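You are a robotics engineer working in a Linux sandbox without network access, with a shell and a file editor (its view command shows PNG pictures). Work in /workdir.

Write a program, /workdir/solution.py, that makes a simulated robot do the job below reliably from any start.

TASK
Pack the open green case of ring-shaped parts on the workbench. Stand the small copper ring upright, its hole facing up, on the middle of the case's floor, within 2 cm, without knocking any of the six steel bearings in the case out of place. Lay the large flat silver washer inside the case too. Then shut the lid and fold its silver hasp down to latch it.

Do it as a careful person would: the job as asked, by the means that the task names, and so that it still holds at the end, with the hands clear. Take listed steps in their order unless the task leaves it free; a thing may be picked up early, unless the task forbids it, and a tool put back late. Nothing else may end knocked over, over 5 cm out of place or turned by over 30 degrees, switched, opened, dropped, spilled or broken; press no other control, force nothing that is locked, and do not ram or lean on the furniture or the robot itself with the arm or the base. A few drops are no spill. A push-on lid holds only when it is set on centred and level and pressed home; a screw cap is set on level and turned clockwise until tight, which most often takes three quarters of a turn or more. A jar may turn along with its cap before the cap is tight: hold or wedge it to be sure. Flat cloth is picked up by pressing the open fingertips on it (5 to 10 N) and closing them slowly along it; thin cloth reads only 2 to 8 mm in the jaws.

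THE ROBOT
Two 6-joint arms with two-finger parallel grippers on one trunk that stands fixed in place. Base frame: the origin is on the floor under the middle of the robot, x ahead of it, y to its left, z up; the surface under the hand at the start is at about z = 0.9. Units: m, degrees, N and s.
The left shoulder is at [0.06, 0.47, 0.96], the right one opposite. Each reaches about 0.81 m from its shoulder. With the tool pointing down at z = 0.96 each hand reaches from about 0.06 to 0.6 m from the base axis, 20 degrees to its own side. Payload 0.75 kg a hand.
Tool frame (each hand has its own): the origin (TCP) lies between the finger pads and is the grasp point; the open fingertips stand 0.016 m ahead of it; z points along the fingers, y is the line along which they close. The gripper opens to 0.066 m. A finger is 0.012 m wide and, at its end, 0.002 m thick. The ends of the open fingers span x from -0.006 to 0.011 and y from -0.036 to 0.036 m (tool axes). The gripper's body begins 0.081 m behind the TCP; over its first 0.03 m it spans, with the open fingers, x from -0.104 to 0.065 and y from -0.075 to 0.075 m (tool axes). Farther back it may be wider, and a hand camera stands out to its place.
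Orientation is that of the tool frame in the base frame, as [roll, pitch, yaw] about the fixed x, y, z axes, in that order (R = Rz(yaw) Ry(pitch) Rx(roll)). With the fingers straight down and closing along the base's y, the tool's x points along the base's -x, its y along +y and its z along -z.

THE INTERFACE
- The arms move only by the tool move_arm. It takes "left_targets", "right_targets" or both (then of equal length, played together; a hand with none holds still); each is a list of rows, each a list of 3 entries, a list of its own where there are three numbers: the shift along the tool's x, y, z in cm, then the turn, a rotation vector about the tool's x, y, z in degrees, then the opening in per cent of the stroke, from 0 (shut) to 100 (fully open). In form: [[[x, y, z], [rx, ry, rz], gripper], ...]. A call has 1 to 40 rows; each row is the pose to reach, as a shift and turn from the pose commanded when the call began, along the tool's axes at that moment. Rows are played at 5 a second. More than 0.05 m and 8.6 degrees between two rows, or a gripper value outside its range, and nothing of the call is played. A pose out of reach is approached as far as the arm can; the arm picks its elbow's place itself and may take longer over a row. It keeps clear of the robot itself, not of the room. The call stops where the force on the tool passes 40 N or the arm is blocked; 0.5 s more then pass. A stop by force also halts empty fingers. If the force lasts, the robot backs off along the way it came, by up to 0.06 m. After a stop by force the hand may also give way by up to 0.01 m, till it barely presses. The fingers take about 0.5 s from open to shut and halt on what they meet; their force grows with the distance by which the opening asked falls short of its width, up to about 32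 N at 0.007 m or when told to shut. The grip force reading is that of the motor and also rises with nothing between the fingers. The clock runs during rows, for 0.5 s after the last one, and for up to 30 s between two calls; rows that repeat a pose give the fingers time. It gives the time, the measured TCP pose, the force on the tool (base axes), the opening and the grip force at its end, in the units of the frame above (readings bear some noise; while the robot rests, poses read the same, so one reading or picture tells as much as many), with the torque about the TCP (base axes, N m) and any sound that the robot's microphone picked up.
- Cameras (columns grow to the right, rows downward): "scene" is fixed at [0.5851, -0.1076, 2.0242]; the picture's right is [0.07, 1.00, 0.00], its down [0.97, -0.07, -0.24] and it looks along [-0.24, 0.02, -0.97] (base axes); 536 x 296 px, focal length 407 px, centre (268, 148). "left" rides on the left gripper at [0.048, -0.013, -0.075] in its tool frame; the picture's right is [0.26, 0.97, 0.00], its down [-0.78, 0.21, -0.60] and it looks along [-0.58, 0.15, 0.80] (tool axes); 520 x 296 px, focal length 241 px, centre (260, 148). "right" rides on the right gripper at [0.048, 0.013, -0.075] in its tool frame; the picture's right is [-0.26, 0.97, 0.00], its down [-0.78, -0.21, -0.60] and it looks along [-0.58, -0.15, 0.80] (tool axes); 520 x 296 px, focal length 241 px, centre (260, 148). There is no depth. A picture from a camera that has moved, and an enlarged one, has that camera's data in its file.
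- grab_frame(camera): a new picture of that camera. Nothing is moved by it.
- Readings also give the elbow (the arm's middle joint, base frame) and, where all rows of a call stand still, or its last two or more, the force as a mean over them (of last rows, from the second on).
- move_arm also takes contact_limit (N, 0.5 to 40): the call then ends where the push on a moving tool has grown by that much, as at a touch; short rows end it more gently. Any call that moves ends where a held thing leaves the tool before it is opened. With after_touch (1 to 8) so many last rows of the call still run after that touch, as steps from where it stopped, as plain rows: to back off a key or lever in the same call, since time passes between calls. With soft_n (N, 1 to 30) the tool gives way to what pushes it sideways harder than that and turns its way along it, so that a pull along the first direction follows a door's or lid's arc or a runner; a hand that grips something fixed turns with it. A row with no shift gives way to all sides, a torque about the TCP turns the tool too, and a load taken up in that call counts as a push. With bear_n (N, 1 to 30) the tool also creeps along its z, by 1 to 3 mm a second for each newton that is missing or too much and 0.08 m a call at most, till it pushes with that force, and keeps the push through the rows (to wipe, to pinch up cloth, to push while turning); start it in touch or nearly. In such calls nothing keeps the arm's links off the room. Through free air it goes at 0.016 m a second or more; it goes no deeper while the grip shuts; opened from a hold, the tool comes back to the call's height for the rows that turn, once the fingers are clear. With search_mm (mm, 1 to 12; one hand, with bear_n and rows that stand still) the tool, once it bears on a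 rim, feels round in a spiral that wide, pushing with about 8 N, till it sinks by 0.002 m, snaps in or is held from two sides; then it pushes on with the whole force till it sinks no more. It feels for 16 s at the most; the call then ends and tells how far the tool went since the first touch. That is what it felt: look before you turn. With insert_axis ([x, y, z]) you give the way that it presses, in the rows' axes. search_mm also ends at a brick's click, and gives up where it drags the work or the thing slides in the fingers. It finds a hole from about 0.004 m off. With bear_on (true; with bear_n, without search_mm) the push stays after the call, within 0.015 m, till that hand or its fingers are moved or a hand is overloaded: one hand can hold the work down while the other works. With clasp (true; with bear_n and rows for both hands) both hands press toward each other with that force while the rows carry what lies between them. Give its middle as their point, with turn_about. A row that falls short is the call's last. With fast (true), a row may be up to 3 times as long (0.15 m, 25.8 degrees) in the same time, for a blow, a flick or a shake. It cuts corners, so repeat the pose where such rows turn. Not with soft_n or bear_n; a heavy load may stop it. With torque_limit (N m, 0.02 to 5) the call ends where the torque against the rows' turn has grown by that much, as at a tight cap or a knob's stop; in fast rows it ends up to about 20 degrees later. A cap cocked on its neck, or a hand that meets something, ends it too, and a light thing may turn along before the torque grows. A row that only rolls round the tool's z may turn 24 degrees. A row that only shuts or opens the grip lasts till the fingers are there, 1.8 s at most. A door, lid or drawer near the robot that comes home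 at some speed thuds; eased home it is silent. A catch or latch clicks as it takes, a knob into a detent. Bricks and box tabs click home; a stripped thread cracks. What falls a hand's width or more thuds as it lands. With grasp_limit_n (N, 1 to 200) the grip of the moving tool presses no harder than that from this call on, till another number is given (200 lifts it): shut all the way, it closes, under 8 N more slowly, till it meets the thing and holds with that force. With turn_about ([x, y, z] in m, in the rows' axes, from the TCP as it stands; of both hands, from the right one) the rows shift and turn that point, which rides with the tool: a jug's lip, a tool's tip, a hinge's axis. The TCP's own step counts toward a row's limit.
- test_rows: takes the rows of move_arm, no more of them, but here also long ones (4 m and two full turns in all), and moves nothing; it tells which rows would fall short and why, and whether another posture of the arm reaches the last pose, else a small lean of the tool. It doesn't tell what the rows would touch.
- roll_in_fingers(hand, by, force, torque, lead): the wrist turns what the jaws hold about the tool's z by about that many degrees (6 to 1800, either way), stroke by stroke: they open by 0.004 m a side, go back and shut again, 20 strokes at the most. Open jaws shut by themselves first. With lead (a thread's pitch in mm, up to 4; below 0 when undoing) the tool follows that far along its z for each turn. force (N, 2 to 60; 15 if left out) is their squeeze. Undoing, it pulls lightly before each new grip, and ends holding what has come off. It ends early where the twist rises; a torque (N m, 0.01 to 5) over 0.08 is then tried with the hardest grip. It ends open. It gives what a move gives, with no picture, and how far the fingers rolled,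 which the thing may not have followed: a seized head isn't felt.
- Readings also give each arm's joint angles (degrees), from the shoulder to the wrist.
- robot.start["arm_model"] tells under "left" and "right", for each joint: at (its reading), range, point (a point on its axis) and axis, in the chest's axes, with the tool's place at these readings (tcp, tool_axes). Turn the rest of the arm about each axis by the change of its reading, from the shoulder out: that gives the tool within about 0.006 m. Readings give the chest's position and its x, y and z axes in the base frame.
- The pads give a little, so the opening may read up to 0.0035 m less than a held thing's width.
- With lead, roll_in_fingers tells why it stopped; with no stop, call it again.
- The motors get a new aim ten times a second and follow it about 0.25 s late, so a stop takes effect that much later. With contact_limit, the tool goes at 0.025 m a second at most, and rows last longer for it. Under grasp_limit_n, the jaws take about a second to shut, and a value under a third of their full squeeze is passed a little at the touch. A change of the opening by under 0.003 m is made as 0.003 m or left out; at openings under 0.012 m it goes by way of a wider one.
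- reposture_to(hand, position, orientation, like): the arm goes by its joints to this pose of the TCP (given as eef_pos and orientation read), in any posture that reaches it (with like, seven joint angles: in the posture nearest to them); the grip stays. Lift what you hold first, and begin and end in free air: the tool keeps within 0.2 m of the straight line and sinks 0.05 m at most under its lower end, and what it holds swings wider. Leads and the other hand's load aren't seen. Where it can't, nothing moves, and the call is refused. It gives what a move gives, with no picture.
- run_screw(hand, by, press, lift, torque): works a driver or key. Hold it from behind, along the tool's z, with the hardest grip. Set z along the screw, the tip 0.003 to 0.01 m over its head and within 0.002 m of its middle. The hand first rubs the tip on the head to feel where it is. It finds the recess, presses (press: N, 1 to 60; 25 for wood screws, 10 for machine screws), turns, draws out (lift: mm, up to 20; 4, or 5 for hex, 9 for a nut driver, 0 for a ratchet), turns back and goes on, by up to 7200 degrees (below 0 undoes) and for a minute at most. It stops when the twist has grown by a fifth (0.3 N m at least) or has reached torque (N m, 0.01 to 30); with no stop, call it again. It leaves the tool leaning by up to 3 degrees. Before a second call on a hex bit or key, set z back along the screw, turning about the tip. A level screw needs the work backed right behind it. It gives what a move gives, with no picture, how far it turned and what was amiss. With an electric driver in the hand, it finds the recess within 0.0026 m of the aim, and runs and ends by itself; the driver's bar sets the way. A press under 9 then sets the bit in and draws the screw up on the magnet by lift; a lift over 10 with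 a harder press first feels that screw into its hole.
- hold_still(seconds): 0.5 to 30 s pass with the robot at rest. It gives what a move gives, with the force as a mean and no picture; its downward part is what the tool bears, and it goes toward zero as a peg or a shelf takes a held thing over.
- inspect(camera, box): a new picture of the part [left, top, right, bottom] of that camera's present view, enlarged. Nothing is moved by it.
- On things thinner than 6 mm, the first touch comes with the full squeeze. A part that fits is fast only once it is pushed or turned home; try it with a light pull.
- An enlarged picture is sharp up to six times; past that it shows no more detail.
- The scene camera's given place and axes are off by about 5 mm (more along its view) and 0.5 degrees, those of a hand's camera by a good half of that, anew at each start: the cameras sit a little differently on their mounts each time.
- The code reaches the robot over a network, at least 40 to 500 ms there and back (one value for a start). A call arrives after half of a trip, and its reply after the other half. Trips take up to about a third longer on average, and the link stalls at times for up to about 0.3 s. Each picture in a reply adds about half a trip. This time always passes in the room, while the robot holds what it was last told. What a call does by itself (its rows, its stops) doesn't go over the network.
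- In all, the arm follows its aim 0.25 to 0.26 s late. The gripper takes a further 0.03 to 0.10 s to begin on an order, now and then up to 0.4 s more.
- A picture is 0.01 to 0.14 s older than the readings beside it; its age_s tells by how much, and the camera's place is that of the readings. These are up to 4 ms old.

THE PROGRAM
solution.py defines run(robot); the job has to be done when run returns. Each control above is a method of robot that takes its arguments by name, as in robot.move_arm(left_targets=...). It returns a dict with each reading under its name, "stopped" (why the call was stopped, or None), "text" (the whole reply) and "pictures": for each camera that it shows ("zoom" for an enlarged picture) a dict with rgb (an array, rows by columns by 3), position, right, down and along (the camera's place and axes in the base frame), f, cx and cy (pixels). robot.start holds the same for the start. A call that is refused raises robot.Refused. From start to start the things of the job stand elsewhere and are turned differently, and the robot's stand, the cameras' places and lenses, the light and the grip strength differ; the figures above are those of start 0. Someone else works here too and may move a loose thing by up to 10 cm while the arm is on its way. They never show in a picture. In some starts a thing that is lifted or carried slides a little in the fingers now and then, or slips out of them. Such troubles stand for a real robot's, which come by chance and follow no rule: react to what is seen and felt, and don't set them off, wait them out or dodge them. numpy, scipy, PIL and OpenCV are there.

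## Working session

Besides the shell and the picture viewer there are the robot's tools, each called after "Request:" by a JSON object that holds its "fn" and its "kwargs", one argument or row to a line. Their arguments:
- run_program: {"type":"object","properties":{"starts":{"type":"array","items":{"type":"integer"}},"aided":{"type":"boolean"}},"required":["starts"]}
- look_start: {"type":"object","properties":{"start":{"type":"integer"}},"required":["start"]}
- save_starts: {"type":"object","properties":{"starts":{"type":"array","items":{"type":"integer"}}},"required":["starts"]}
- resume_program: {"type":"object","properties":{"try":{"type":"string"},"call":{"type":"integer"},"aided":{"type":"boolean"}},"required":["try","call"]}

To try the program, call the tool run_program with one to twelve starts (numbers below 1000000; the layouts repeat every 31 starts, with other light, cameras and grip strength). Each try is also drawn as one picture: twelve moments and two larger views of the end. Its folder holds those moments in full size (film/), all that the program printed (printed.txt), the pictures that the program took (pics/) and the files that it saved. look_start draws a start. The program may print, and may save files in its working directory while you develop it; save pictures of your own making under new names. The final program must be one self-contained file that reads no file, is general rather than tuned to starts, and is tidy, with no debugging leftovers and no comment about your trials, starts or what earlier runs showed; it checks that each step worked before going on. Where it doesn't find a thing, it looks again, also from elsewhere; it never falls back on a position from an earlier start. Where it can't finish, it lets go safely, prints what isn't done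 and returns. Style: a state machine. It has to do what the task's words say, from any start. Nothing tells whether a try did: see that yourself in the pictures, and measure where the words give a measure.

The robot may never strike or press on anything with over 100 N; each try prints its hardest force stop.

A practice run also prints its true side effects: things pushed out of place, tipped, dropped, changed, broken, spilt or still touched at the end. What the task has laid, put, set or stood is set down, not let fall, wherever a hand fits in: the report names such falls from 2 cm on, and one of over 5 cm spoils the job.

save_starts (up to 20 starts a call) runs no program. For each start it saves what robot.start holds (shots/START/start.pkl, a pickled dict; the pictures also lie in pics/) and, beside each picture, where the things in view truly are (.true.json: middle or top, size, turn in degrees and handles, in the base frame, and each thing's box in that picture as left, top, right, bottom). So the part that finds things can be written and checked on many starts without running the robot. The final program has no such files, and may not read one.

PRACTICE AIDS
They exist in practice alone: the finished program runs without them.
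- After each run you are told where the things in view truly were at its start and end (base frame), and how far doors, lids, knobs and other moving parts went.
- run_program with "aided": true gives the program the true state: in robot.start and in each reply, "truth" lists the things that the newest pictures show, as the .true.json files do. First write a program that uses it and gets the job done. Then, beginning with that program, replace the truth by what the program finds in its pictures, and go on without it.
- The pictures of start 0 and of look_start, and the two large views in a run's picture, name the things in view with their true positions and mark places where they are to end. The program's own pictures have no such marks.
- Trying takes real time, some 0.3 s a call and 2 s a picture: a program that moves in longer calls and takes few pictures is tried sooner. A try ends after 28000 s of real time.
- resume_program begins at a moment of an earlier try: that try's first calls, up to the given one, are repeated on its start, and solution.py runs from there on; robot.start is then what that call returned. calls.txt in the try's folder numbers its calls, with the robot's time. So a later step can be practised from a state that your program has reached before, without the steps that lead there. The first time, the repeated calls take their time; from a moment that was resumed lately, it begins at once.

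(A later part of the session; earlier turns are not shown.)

Request:
{"fn": "run_program", "kwargs": {
  "starts": [161803,123456,310005,310012,73205,76,45,271828],
  "aided": true
}}

```text
start 161803: the program ran to its end; ended at 205 s after 128 calls; force stops 0; side effects: none; picture: runs/043_start161803/film.png
truly, at the start (base frame, m): bearing case top [0.45, 0.05, 0.905], turned -90.0 degrees; ball bearing middle [0.41, 0.05, 0.908], turned -87.0 degrees; ball bearing middle [0.485, 0.05, 0.908], turned -95.0 degrees; fender washer middle [0.349, 0.347, 0.901], turned 177.0 degrees; bearing case lid middle [0.57, 0.049, 1.027], turned to 110.0 degrees (shut 0.0, open 110.0); bearing case hasp middle [0.606, 0.05, 1.125], turned to 80.0 degrees (shut 0.0, open 80.0); brass knob middle [0.4, -0.28, 0.913], turned 0.0 degrees; moisture meter switch middle [0.577, 0.421, 0.93], slid to -0.0 (shut 0.0, open 0.012); moisture meter middle [0.569, 0.468, 0.913], turned 100.0 degrees; started nail middle [0.62, -0.35, 0.975], slid to 0.0 (shut 0.0, open 0.025); cordless driver chuck middle [0.63, 0.276, 1.094], turned to -0.0 degrees (shut 0.0, open 360.0); walnut serving board middle [0.63, -0.56, 0.91], turned 90.0 degrees; bar clamp middle [0.6, 0.759, 0.912], turned 0.0 degrees; shelf beam middle [0.62, -0.27, 0.93], turned 90.0 degrees; cordless driver trigger middle [0.684, 0.266, 1.051], slid to -0.0 (shut 0.0, open 0.008); cordless driver direction switch middle [0.691, 0.269, 1.07], slid to 0.0 (shut 0.0, open 0.008)
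truly, at the end (base frame, m): bearing case lid middle [0.45, 0.053, 0.954], turned to -0.0 degrees (shut 0.0, open 110.0); bearing case hasp middle [0.361, 0.053, 0.94], turned to -0.0 degrees (shut 0.0, open 80.0); brass knob middle [0.4, -0.28, 0.913], turned 0.0 degrees
truly, parts that move: bearing case lid turns from 0 (shut) to 110 (open) degrees: 110 at the start, -0 to 110 on the way, -0 at the end; bearing case hasp turns from 0 (shut) to 80 (open) degrees: 80 at the start, -0 to 80 on the way, -0 at the end; moisture meter switch slides from 0 (shut) to 12 (open) mm: -0 at the start, -0 to -0 on the way, -0 at the end; started nail slides from 0 (shut) to 25 (open) mm: 0 at the start, 0 to 0 on the way, 0 at the end; cordless driver chuck turns from 0 (shut) to 360 (open) degrees: -0 at the start, -0 to -0 on the way, -0 at the end; cordless driver trigger slides from 0 (shut) to 8 (open) mm: -0 at the start, -0 to -0 on the way, -0 at the end; cordless driver direction switch slides from 0 (shut) to 8 (open) mm: 0 at the start, 0 to 0 on the way, 0 at the end; centre top bench drawer slides from 0 (shut) to 380 (open) mm: 0 at the start, 0 to 0 on the way, 0 at the end
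Done: the ring and the washer are in the case, the lid is shut and the hasp is latched.

start 123456: the program ran to its end; ended at 261 s after 161 calls; force stops 0; side effects: none; picture: runs/043_start123456/film.png
truly, at the start (base frame, m): copper ferrule middle [0.314, -0.258, 0.908], turned 85.0 degrees; bearing case top [0.45, 0.05, 0.905], turned -90.0 degrees; ball bearing middle [0.485, 0.05, 0.908], turned -95.0 degrees; fender washer middle [0.349, 0.347, 0.901], turned 177.0 degrees; bearing case lid middle [0.57, 0.049, 1.027], turned to 110.0 degrees (shut 0.0, open 110.0); brass knob middle [0.4, -0.28, 0.913], turned 0.0 degrees; moisture meter switch middle [0.577, 0.421, 0.93], slid to -0.0 (shut 0.0, open 0.012); moisture meter middle [0.569, 0.468, 0.913], turned 100.0 degrees; started nail middle [0.62, -0.35, 0.975], slid to 0.0 (shut 0.0, open 0.025); cordless driver chuck middle [0.63, 0.276, 1.094], turned to -0.0 degrees (shut 0.0, open 360.0); walnut serving board middle [0.63, -0.56, 0.91], turned 90.0 degrees; bar clamp middle [0.6, 0.759, 0.912], turned 0.0 degrees; shelf beam middle [0.62, -0.27, 0.93], turned 90.0 degrees
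truly, at the end (base frame, m): bearing case lid middle [0.449, 0.051, 0.954], turned to -0.0 degrees (shut 0.0, open 110.0); bearing case hasp middle [0.361, 0.052, 0.94], turned to -0.0 degrees (shut 0.0, open 80.0); brass knob middle [0.4, -0.28, 0.913], turned 0.0 degrees; moisture meter middle [0.569, 0.468, 0.913], turned 100.0 degrees; moisture meter switch middle [0.577, 0.421, 0.93], slid to -0.0 (shut 0.0, open 0.012)
truly, parts that move: bearing case lid turns from 0 (shut) to 110 (open) degrees: 110 at the start, -0 to 110 on the way, -0 at the end; moisture meter switch slides from 0 (shut) to 12 (open) mm: -0 at the start, -0 to -0 on the way, -0 at the end; started nail slides from 0 (shut) to 25 (open) mm: 0 at the start, 0 to 0 on the way, 0 at the end; cordless driver chuck turns from 0 (shut) to 360 (open) degrees: -0 at the start, -0 to -0 on the way, -0 at the end; bearing case hasp turns from 0 (shut) to 80 (open) degrees: 80 at the start, -0 to 80 on the way, -0 at the end; old nail slides from 0 (shut) to 25 (open) mm: 16 at the start, 16 to 16 on the way, 16 at the end; cordless driver trigger slides from 0 (shut) to 8 (open) mm: -0 at the start, -0 to -0 on the way, -0 at the end; cordless driver direction switch slides from 0 (shut) to 8 (open) mm: 0 at the start, 0 to 0 on the way, 0 at the end
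Done: the ring and the washer are in the case, the lid is shut and the hasp is latched.

start 310005: the program ran to its end; ended at 186 s after 123 calls; force stops 0; side effects: none; picture: runs/043_start310005/film.png
truly, at the start (base frame, m): copper ferrule middle [0.545, -0.212, 0.908], turned -100.0 degrees; bearing case top [0.45, 0.05, 0.905], turned -90.0 degrees; ball bearing middle [0.41, 0.05, 0.908], turned -87.0 degrees; ball bearing middle [0.485, 0.05, 0.908], turned -95.0 degrees; fender washer middle [0.31, 0.265, 0.901], turned -68.0 degrees; bearing case lid middle [0.57, 0.049, 1.027], turned to 110.0 degrees (shut 0.0, open 110.0); bearing case hasp middle [0.606, 0.05, 1.125], turned to 80.0 degrees (shut 0.0, open 80.0); brass knob middle [0.4, -0.28, 0.913], turned 0.0 degrees; moisture meter switch middle [0.577, 0.421, 0.93], slid to -0.0 (shut 0.0, open 0.012); moisture meter middle [0.569, 0.468, 0.913], turned 100.0 degrees; cordless driver chuck middle [0.63, 0.276, 1.094], turned to -0.0 degrees (shut 0.0, open 360.0); walnut serving board middle [0.63, -0.56, 0.91], turned 90.0 degrees; bar clamp middle [0.6, 0.759, 0.912], turned 0.0 degrees; north top bench drawer middle [0.479, 0.545, 0.77], slid to 0.0 (shut 0.0, open 0.38); ball bearing middle [0.41, 0.13, 0.908], turned -93.0 degrees; shelf beam middle [0.62, -0.27, 0.93], turned 90.0 degrees
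truly, at the end (base frame, m): bearing case lid middle [0.452, 0.053, 0.954], turned to -0.0 degrees (shut 0.0, open 110.0); bearing case hasp middle [0.364, 0.053, 0.94], turned to 0.1 degrees (shut 0.0, open 80.0); brass knob middle [0.4, -0.28, 0.913], turned 0.0 degrees; moisture meter switch middle [0.577, 0.421, 0.93], slid to -0.0 (shut 0.0, open 0.012); moisture meter middle [0.569, 0.468, 0.913], turned 100.0 degrees
truly, parts that move: bearing case lid turns from 0 (shut) to 110 (open) degrees: 110 at the start, -0 to 110 on the way, -0 at the end; bearing case hasp turns from 0 (shut) to 80 (open) degrees: 80 at the start, -0 to 80 on the way, 0.1 at the end; moisture meter switch slides from 0 (shut) to 12 (open) mm: -0 at the start, -0 to -0 on the way, -0 at the end; cordless driver chuck turns from 0 (shut) to 360 (open) degrees: -0 at the start, -0 to -0 on the way, -0 at the end; north top bench drawer slides from 0 (shut) to 380 (open) mm: 0 at the start, 0 to 0 on the way, 0 at the end; centre top bench drawer slides from 0 (shut) to 380 (open) mm: 0 at the start, 0 to 0 on the way, 0 at the end; started nail slides from 0 (shut) to 25 (open) mm: 0 at the start, 0 to 0 on the way, 0 at the end; centre middle bench drawer slides from 0 (shut) to 380 (open) mm: 0 at the start, 0 to 0 on the way, 0 at the end
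Done: the ring and the washer are in the case, the lid is shut and the hasp is latched.

start 310012: the program ran to its end; ended at 221 s after 147 calls; force stops 0; side effects: none; picture: runs/043_start310012/film.png
truly, at the start (base frame, m): copper ferrule middle [0.343, -0.137, 0.908], turned 129.0 degrees; bearing case top [0.45, 0.05, 0.905], turned -90.0 degrees; ball bearing middle [0.41, 0.05, 0.908], turned -87.0 degrees; ball bearing middle [0.485, 0.05, 0.908], turned -95.0 degrees; fender washer middle [0.562, 0.309, 0.901], turned 20.0 degrees; bearing case lid middle [0.57, 0.049, 1.027], turned to 110.0 degrees (shut 0.0, open 110.0); bearing case hasp middle [0.606, 0.05, 1.125], turned to 80.0 degrees (shut 0.0, open 80.0); brass knob middle [0.4, -0.28, 0.913], turned 0.0 degrees; moisture meter switch middle [0.577, 0.421, 0.93], slid to -0.0 (shut 0.0, open 0.012); moisture meter middle [0.569, 0.468, 0.913], turned 100.0 degrees; started nail middle [0.62, -0.35, 0.975], slid to 0.0 (shut 0.0, open 0.025); cordless driver chuck middle [0.63, 0.276, 1.094], turned to -0.0 degrees (shut 0.0, open 360.0); walnut serving board middle [0.63, -0.56, 0.91], turned 90.0 degrees; bar clamp middle [0.6, 0.759, 0.912], turned 0.0 degrees; ball bearing middle [0.41, 0.13, 0.908], turned -93.0 degrees; shelf beam middle [0.62, -0.27, 0.93], turned 90.0 degrees
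truly, at the end (base frame, m): bearing case lid middle [0.45, 0.051, 0.954], turned to -0.0 degrees (shut 0.0, open 110.0); bearing case hasp middle [0.361, 0.053, 0.94], turned to -0.0 degrees (shut 0.0, open 80.0); brass knob middle [0.4, -0.28, 0.913], turned 0.0 degrees; moisture meter switch middle [0.577, 0.421, 0.93], slid to -0.0 (shut 0.0, open 0.012); moisture meter middle [0.569, 0.468, 0.913], turned 100.0 degrees
truly, parts that move: bearing case lid turns from 0 (shut) to 110 (open) degrees: 110 at the start, -0 to 110 on the way, -0 at the end; bearing case hasp turns from 0 (shut) to 80 (open) degrees: 80 at the start, -0 to 80 on the way, -0 at the end; moisture meter switch slides from 0 (shut) to 12 (open) mm: -0 at the start, -0 to -0 on the way, -0 at the end; started nail slides from 0 (shut) to 25 (open) mm: 0 at the start, 0 to 0 on the way, 0 at the end; cordless driver chuck turns from 0 (shut) to 360 (open) degrees: -0 at the start, -0 to -0 on the way, -0 at the end; centre top bench drawer slides from 0 (shut) to 380 (open) mm: 0 at the start, 0 to 0 on the way, 0 at the end; centre middle bench drawer slides from 0 (shut) to 380 (open) mm: 0 at the start, 0 to 0 on the way, 0 at the end; cordless driver direction switch slides from 0 (shut) to 8 (open) mm: 0 at the start, 0 to 0 on the way, 0 at the end
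The washer slipped out of the fingers.
The washer slipped out of the fingers.
Done: the ring and the washer are in the case, the lid is shut and the hasp is latched.

start 73205: the program ran to its end; ended at 291 s after 166 calls; force stops 0; side effects: none; picture: runs/043_start73205/film.png
truly, at the start (base frame, m): copper ferrule middle [0.314, -0.258, 0.908], turned 85.0 degrees; bearing case top [0.45, 0.05, 0.905], turned -90.0 degrees; ball bearing middle [0.41, 0.05, 0.908], turned -87.0 degrees; ball bearing middle [0.485, 0.05, 0.908], turned -95.0 degrees; fender washer middle [0.349, 0.347, 0.901], turned 177.0 degrees; bearing case lid middle [0.57, 0.049, 1.027], turned to 110.0 degrees (shut 0.0, open 110.0); bearing case hasp middle [0.606, 0.05, 1.125], turned to 80.0 degrees (shut 0.0, open 80.0); brass knob middle [0.4, -0.28, 0.913], turned 0.0 degrees; moisture meter switch middle [0.577, 0.421, 0.93], slid to -0.0 (shut 0.0, open 0.012); moisture meter middle [0.569, 0.468, 0.913], turned 100.0 degrees; started nail middle [0.62, -0.35, 0.975], slid to 0.0 (shut 0.0, open 0.025); cordless driver chuck middle [0.63, 0.276, 1.094], turned to -0.0 degrees (shut 0.0, open 360.0); walnut serving board middle [0.63, -0.56, 0.91], turned 90.0 degrees; bar clamp middle [0.6, 0.759, 0.912], turned 0.0 degrees; ball bearing middle [0.41, 0.13, 0.908], turned -93.0 degrees; shelf beam middle [0.62, -0.27, 0.93], turned 90.0 degrees
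truly, at the end (base frame, m): bearing case lid middle [0.45, 0.052, 0.954], turned to -0.0 degrees (shut 0.0, open 110.0); bearing case hasp middle [0.361, 0.052, 0.94], turned to -0.0 degrees (shut 0.0, open 80.0); brass knob middle [0.4, -0.28, 0.913], turned 0.0 degrees; moisture meter middle [0.569, 0.468, 0.913], turned 100.0 degrees; moisture meter switch middle [0.577, 0.421, 0.93], slid to -0.0 (shut 0.0, open 0.012)
truly, parts that move: bearing case lid turns from 0 (shut) to 110 (open) degrees: 110 at the start, -0 to 110 on the way, -0 at the end; bearing case hasp turns from 0 (shut) to 80 (open) degrees: 80 at the start, -0 to 80 on the way, -0 at the end; moisture meter switch slides from 0 (shut) to 12 (open) mm: -0 at the start, -0 to -0 on the way, -0 at the end; started nail slides from 0 (shut) to 25 (open) mm: 0 at the start, 0 to 0 on the way, 0 at the end; cordless driver chuck turns from 0 (shut) to 360 (open) degrees: -0 at the start, -0 to -0 on the way, -0 at the end; cordless driver trigger slides from 0 (shut) to 8 (open) mm: -0 at the start, -0 to -0 on the way, -0 at the end; cordless driver direction switch slides from 0 (shut) to 8 (open) mm: 0 at the start, 0 to 0 on the way, 0 at the end; old nail slides from 0 (shut) to 25 (open) mm: 16 at the start, 16 to 16 on the way, 16 at the end
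Done: the ring and the washer are in the case, the lid is shut and the hasp is latched.

start 76: the program ran to its end; ended at 215 s after 127 calls; force stops 0; side effects: none; picture: runs/043_start76/film.png
truly, at the start (base frame, m): copper ferrule middle [0.314, -0.258, 0.908], turned 85.0 degrees; bearing case top [0.45, 0.05, 0.905], turned -90.0 degrees; ball bearing middle [0.41, 0.05, 0.908], turned -87.0 degrees; ball bearing middle [0.485, 0.05, 0.908], turned -95.0 degrees; fender washer middle [0.349, 0.347, 0.901], turned 177.0 degrees; bearing case lid middle [0.57, 0.049, 1.027], turned to 110.0 degrees (shut 0.0, open 110.0); bearing case hasp middle [0.606, 0.05, 1.125], turned to 80.0 degrees (shut 0.0, open 80.0); brass knob middle [0.4, -0.28, 0.913], turned 0.0 degrees; moisture meter switch middle [0.577, 0.421, 0.93], slid to -0.0 (shut 0.0, open 0.012); moisture meter middle [0.569, 0.468, 0.913], turned 100.0 degrees; started nail middle [0.62, -0.35, 0.975], slid to 0.0 (shut 0.0, open 0.025); cordless driver chuck middle [0.63, 0.276, 1.094], turned to -0.0 degrees (shut 0.0, open 360.0); walnut serving board middle [0.63, -0.56, 0.91], turned 90.0 degrees; bar clamp middle [0.6, 0.759, 0.912], turned 0.0 degrees; ball bearing middle [0.41, 0.13, 0.908], turned -93.0 degrees; shelf beam middle [0.62, -0.27, 0.93], turned 90.0 degrees
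truly, at the end (base frame, m): bearing case lid middle [0.447, 0.048, 0.954], turned to -0.0 degrees (shut 0.0, open 110.0); bearing case hasp middle [0.358, 0.049, 0.94], turned to 0.0 degrees (shut 0.0, open 80.0); brass knob middle [0.4, -0.28, 0.913], turned 0.0 degrees; moisture meter switch middle [0.577, 0.421, 0.93], slid to -0.0 (shut 0.0, open 0.012); moisture meter middle [0.569, 0.468, 0.913], turned 100.0 degrees
truly, parts that move: bearing case lid turns from 0 (shut) to 110 (open) degrees: 110 at the start, -0 to 110 on the way, -0 at the end; bearing case hasp turns from 0 (shut) to 80 (open) degrees: 80 at the start, -0 to 80 on the way, 0 at the end; moisture meter switch slides from 0 (shut) to 12 (open) mm: -0 at the start, -0 to -0 on the way, -0 at the end; started nail slides from 0 (shut) to 25 (open) mm: 0 at the start, 0 to 0 on the way, 0 at the end; cordless driver chuck turns from 0 (shut) to 360 (open) degrees: -0 at the start, -0 to -0 on the way, -0 at the end; cordless driver trigger slides from 0 (shut) to 8 (open) mm: -0 at the start, -0 to -0 on the way, -0 at the end; old nail slides from 0 (shut) to 25 (open) mm: 16 at the start, 16 to 16 on the way, 16 at the end; cordless driver direction switch slides from 0 (shut) to 8 (open) mm: 0 at the start, 0 to 0 on the way, 0 at the end
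Done: the ring and the washer are in the case, the lid is shut and the hasp is latched.

start 45: the program ran to its end; ended at 177 s after 115 calls; force stops 0; side effects: none; picture: runs/043_start45/film.png
truly, at the start (base frame, m): copper ferrule middle [0.314, -0.258, 0.908], turned 85.0 degrees; bearing case top [0.45, 0.05, 0.905], turned -90.0 degrees; ball bearing middle [0.41, 0.05, 0.908], turned -87.0 degrees; fender washer middle [0.349, 0.347, 0.901], turned 177.0 degrees; bearing case lid middle [0.57, 0.049, 1.027], turned to 110.0 degrees (shut 0.0, open 110.0); bearing case hasp middle [0.606, 0.05, 1.125], turned to 80.0 degrees (shut 0.0, open 80.0); brass knob middle [0.4, -0.28, 0.913], turned 0.0 degrees; moisture meter switch middle [0.577, 0.421, 0.93], slid to -0.0 (shut 0.0, open 0.012); moisture meter middle [0.569, 0.468, 0.913], turned 100.0 degrees; started nail middle [0.62, -0.35, 0.975], slid to 0.0 (shut 0.0, open 0.025); cordless driver chuck middle [0.63, 0.276, 1.094], turned to -0.0 degrees (shut 0.0, open 360.0); walnut serving board middle [0.63, -0.56, 0.91], turned 90.0 degrees; south top bench drawer middle [0.479, -0.435, 0.77], slid to -0.0 (shut 0.0, open 0.38); bar clamp middle [0.6, 0.759, 0.912], turned 0.0 degrees; north top bench drawer middle [0.479, 0.545, 0.77], slid to 0.0 (shut 0.0, open 0.38); shelf beam middle [0.62, -0.27, 0.93], turned 90.0 degrees
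truly, at the end (base frame, m): bearing case lid middle [0.448, 0.05, 0.954], turned to -0.0 degrees (shut 0.0, open 110.0); bearing case hasp middle [0.36, 0.05, 0.94], turned to -0.0 degrees (shut 0.0, open 80.0); brass knob middle [0.4, -0.28, 0.913], turned 0.0 degrees; moisture meter middle [0.569, 0.468, 0.913], turned 100.0 degrees; moisture meter switch middle [0.577, 0.421, 0.93], slid to -0.0 (shut 0.0, open 0.012)
truly, parts that move: bearing case lid turns from 0 (shut) to 110 (open) degrees: 110 at the start, -0 to 110 on the way, -0 at the end; bearing case hasp turns from 0 (shut) to 80 (open) degrees: 80 at the start, -0 to 80 on the way, -0 at the end; moisture meter switch slides from 0 (shut) to 12 (open) mm: -0 at the start, -0 to -0 on the way, -0 at the end; started nail slides from 0 (shut) to 25 (open) mm: 0 at the start, 0 to 0 on the way, 0 at the end; cordless driver chuck turns from 0 (shut) to 360 (open) degrees: -0 at the start, -0 to -0 on the way, -0 at the end; south top bench drawer slides from 0 (shut) to 380 (open) mm: -0 at the start, -0 to -0 on the way, -0 at the end; north top bench drawer slides from 0 (shut) to 380 (open) mm: 0 at the start, 0 to 0 on the way, 0 at the end; centre top bench drawer slides from 0 (shut) to 380 (open) mm: 0 at the start, 0 to 0 on the way, 0 at the end
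Done: the ring and the washer are in the case, the lid is shut and the hasp is latched.

start 271828: the program ran to its end; ended at 193 s after 144 calls; force stops 0; side effects: none; picture: runs/043_start271828/film.png
truly, at the start (base frame, m): copper ferrule middle [0.345, -0.286, 0.908], turned 99.0 degrees; bearing case top [0.45, 0.05, 0.905], turned -90.0 degrees; ball bearing middle [0.41, 0.05, 0.908], turned -87.0 degrees; ball bearing middle [0.485, 0.05, 0.908], turned -95.0 degrees; fender washer middle [0.42, 0.219, 0.901], turned 22.0 degrees; bearing case lid middle [0.57, 0.049, 1.027], turned to 110.0 degrees (shut 0.0, open 110.0); bearing case hasp middle [0.606, 0.05, 1.125], turned to 80.0 degrees (shut 0.0, open 80.0); brass knob middle [0.4, -0.28, 0.913], turned 0.0 degrees; moisture meter switch middle [0.577, 0.421, 0.93], slid to -0.0 (shut 0.0, open 0.012); moisture meter middle [0.569, 0.468, 0.913], turned 100.0 degrees; started nail middle [0.62, -0.35, 0.975], slid to 0.0 (shut 0.0, open 0.025); cordless driver chuck middle [0.63, 0.276, 1.094], turned to -0.0 degrees (shut 0.0, open 360.0); walnut serving board middle [0.63, -0.56, 0.91], turned 90.0 degrees; bar clamp middle [0.6, 0.759, 0.912], turned 0.0 degrees; ball bearing middle [0.41, 0.13, 0.908], turned -93.0 degrees; shelf beam middle [0.62, -0.27, 0.93], turned 90.0 degrees
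truly, at the end (base frame, m): bearing case lid middle [0.45, 0.051, 0.954], turned to -0.0 degrees (shut 0.0, open 110.0); bearing case hasp middle [0.362, 0.051, 0.94], turned to -0.0 degrees (shut 0.0, open 80.0); brass knob middle [0.4, -0.28, 0.913], turned 0.0 degrees; moisture meter switch middle [0.577, 0.421, 0.93], slid to -0.0 (shut 0.0, open 0.012); moisture meter middle [0.569, 0.468, 0.913], turned 100.0 degrees
truly, parts that move: bearing case lid turns from 0 (shut) to 110 (open) degrees: 110 at the start, -0 to 110 on the way, -0 at the end; bearing case hasp turns from 0 (shut) to 80 (open) degrees: 80 at the start, -0 to 80 on the way, -0 at the end; moisture meter switch slides from 0 (shut) to 12 (open) mm: -0 at the start, -0 to -0 on the way, -0 at the end; started nail slides from 0 (shut) to 25 (open) mm: 0 at the start, 0 to 0 on the way, 0 at the end; cordless driver chuck turns from 0 (shut) to 360 (open) degrees: -0 at the start, -0 to -0 on the way, -0 at the end; centre top bench drawer slides from 0 (shut) to 380 (open) mm: 0 at the start, 0 to 0 on the way, 0 at the end; south top bench drawer slides from 0 (shut) to 380 (open) mm: -0 at the start, -0 to -0 on the way, -0 at the end; old nail slides from 0 (shut) to 25 (open) mm: 16 at the start, 16 to 16 on the way, 16 at the end
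Done: the ring and the washer are in the case, the lid is shut and the hasp is latched.
```

```bash
cd /workdir && python sm.py 043
```

```text
043_start123456 t261 plans 4 slip 0 miss 1 stops 0 nolook 5 moved 0 lid 1 strokes 2 R 2,7 z913 t0 W 1,-37 z906 t0 bear 2 case [ 0.  1. -1.] hasp -0.0 | ok
043_start161803 t205 plans 3 slip 0 miss 0 stops 0 nolook 4 moved 0 lid 1 strokes 2 R 2,-3 z913 t0 W -1,45 z906 t0 bear 1 case [1. 4. 0.] hasp -0.0 | ok
043_start271828 t193 plans 3 slip 0 miss 0 stops 0 nolook 3 moved 0 lid 1 strokes 2 R 2,-1 z913 t0 W -1,48 z906 t0 bear 1 case [1. 2. 0.] hasp -0.0 | ok
043_start310005 t186 plans 3 slip 0 miss 1 stops 0 nolook 0 moved 0 lid 1 strokes 2 R 2,4 z913 t0 W -1,51 z906 t0 bear 1 case [3. 4. 0.] hasp 0.1 | ok
043_start310012 t221 plans 4 slip 2 miss 0 stops 0 nolook 0 moved 0 lid 1 strokes 2 R -3,6 z913 t0 W 0,-48 z906 t0 bear 1 case [1. 2. 0.] hasp -0.0 | The washer slipped out of the fingers.
The washer slipped out of the fingers.
ok
043_start45 t177 plans 2 slip 0 miss 0 stops 0 nolook 2 moved 0 lid 1 strokes 2 R -1,1 z913 t0 W 1,54 z906 t0 bear 1 case [-1.  0.  0.] hasp -0.0 | ok
043_start73205 t291 plans 4 slip 0 miss 1 stops 0 nolook 4 moved 0 lid 1 strokes 2 R 2,4 z913 t0 W -5,58 z906 t0 bear 1 case [1. 2. 0.] hasp -0.0 | ok
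043_start76 t215 plans 2 slip 0 miss 0 stops 0 nolook 2 moved 0 lid 1 strokes 2 R 0,3 z913 t0 W 2,41 z906 t0 bear 1 case [-2. -1.  0.] hasp 0.0 | ok
```

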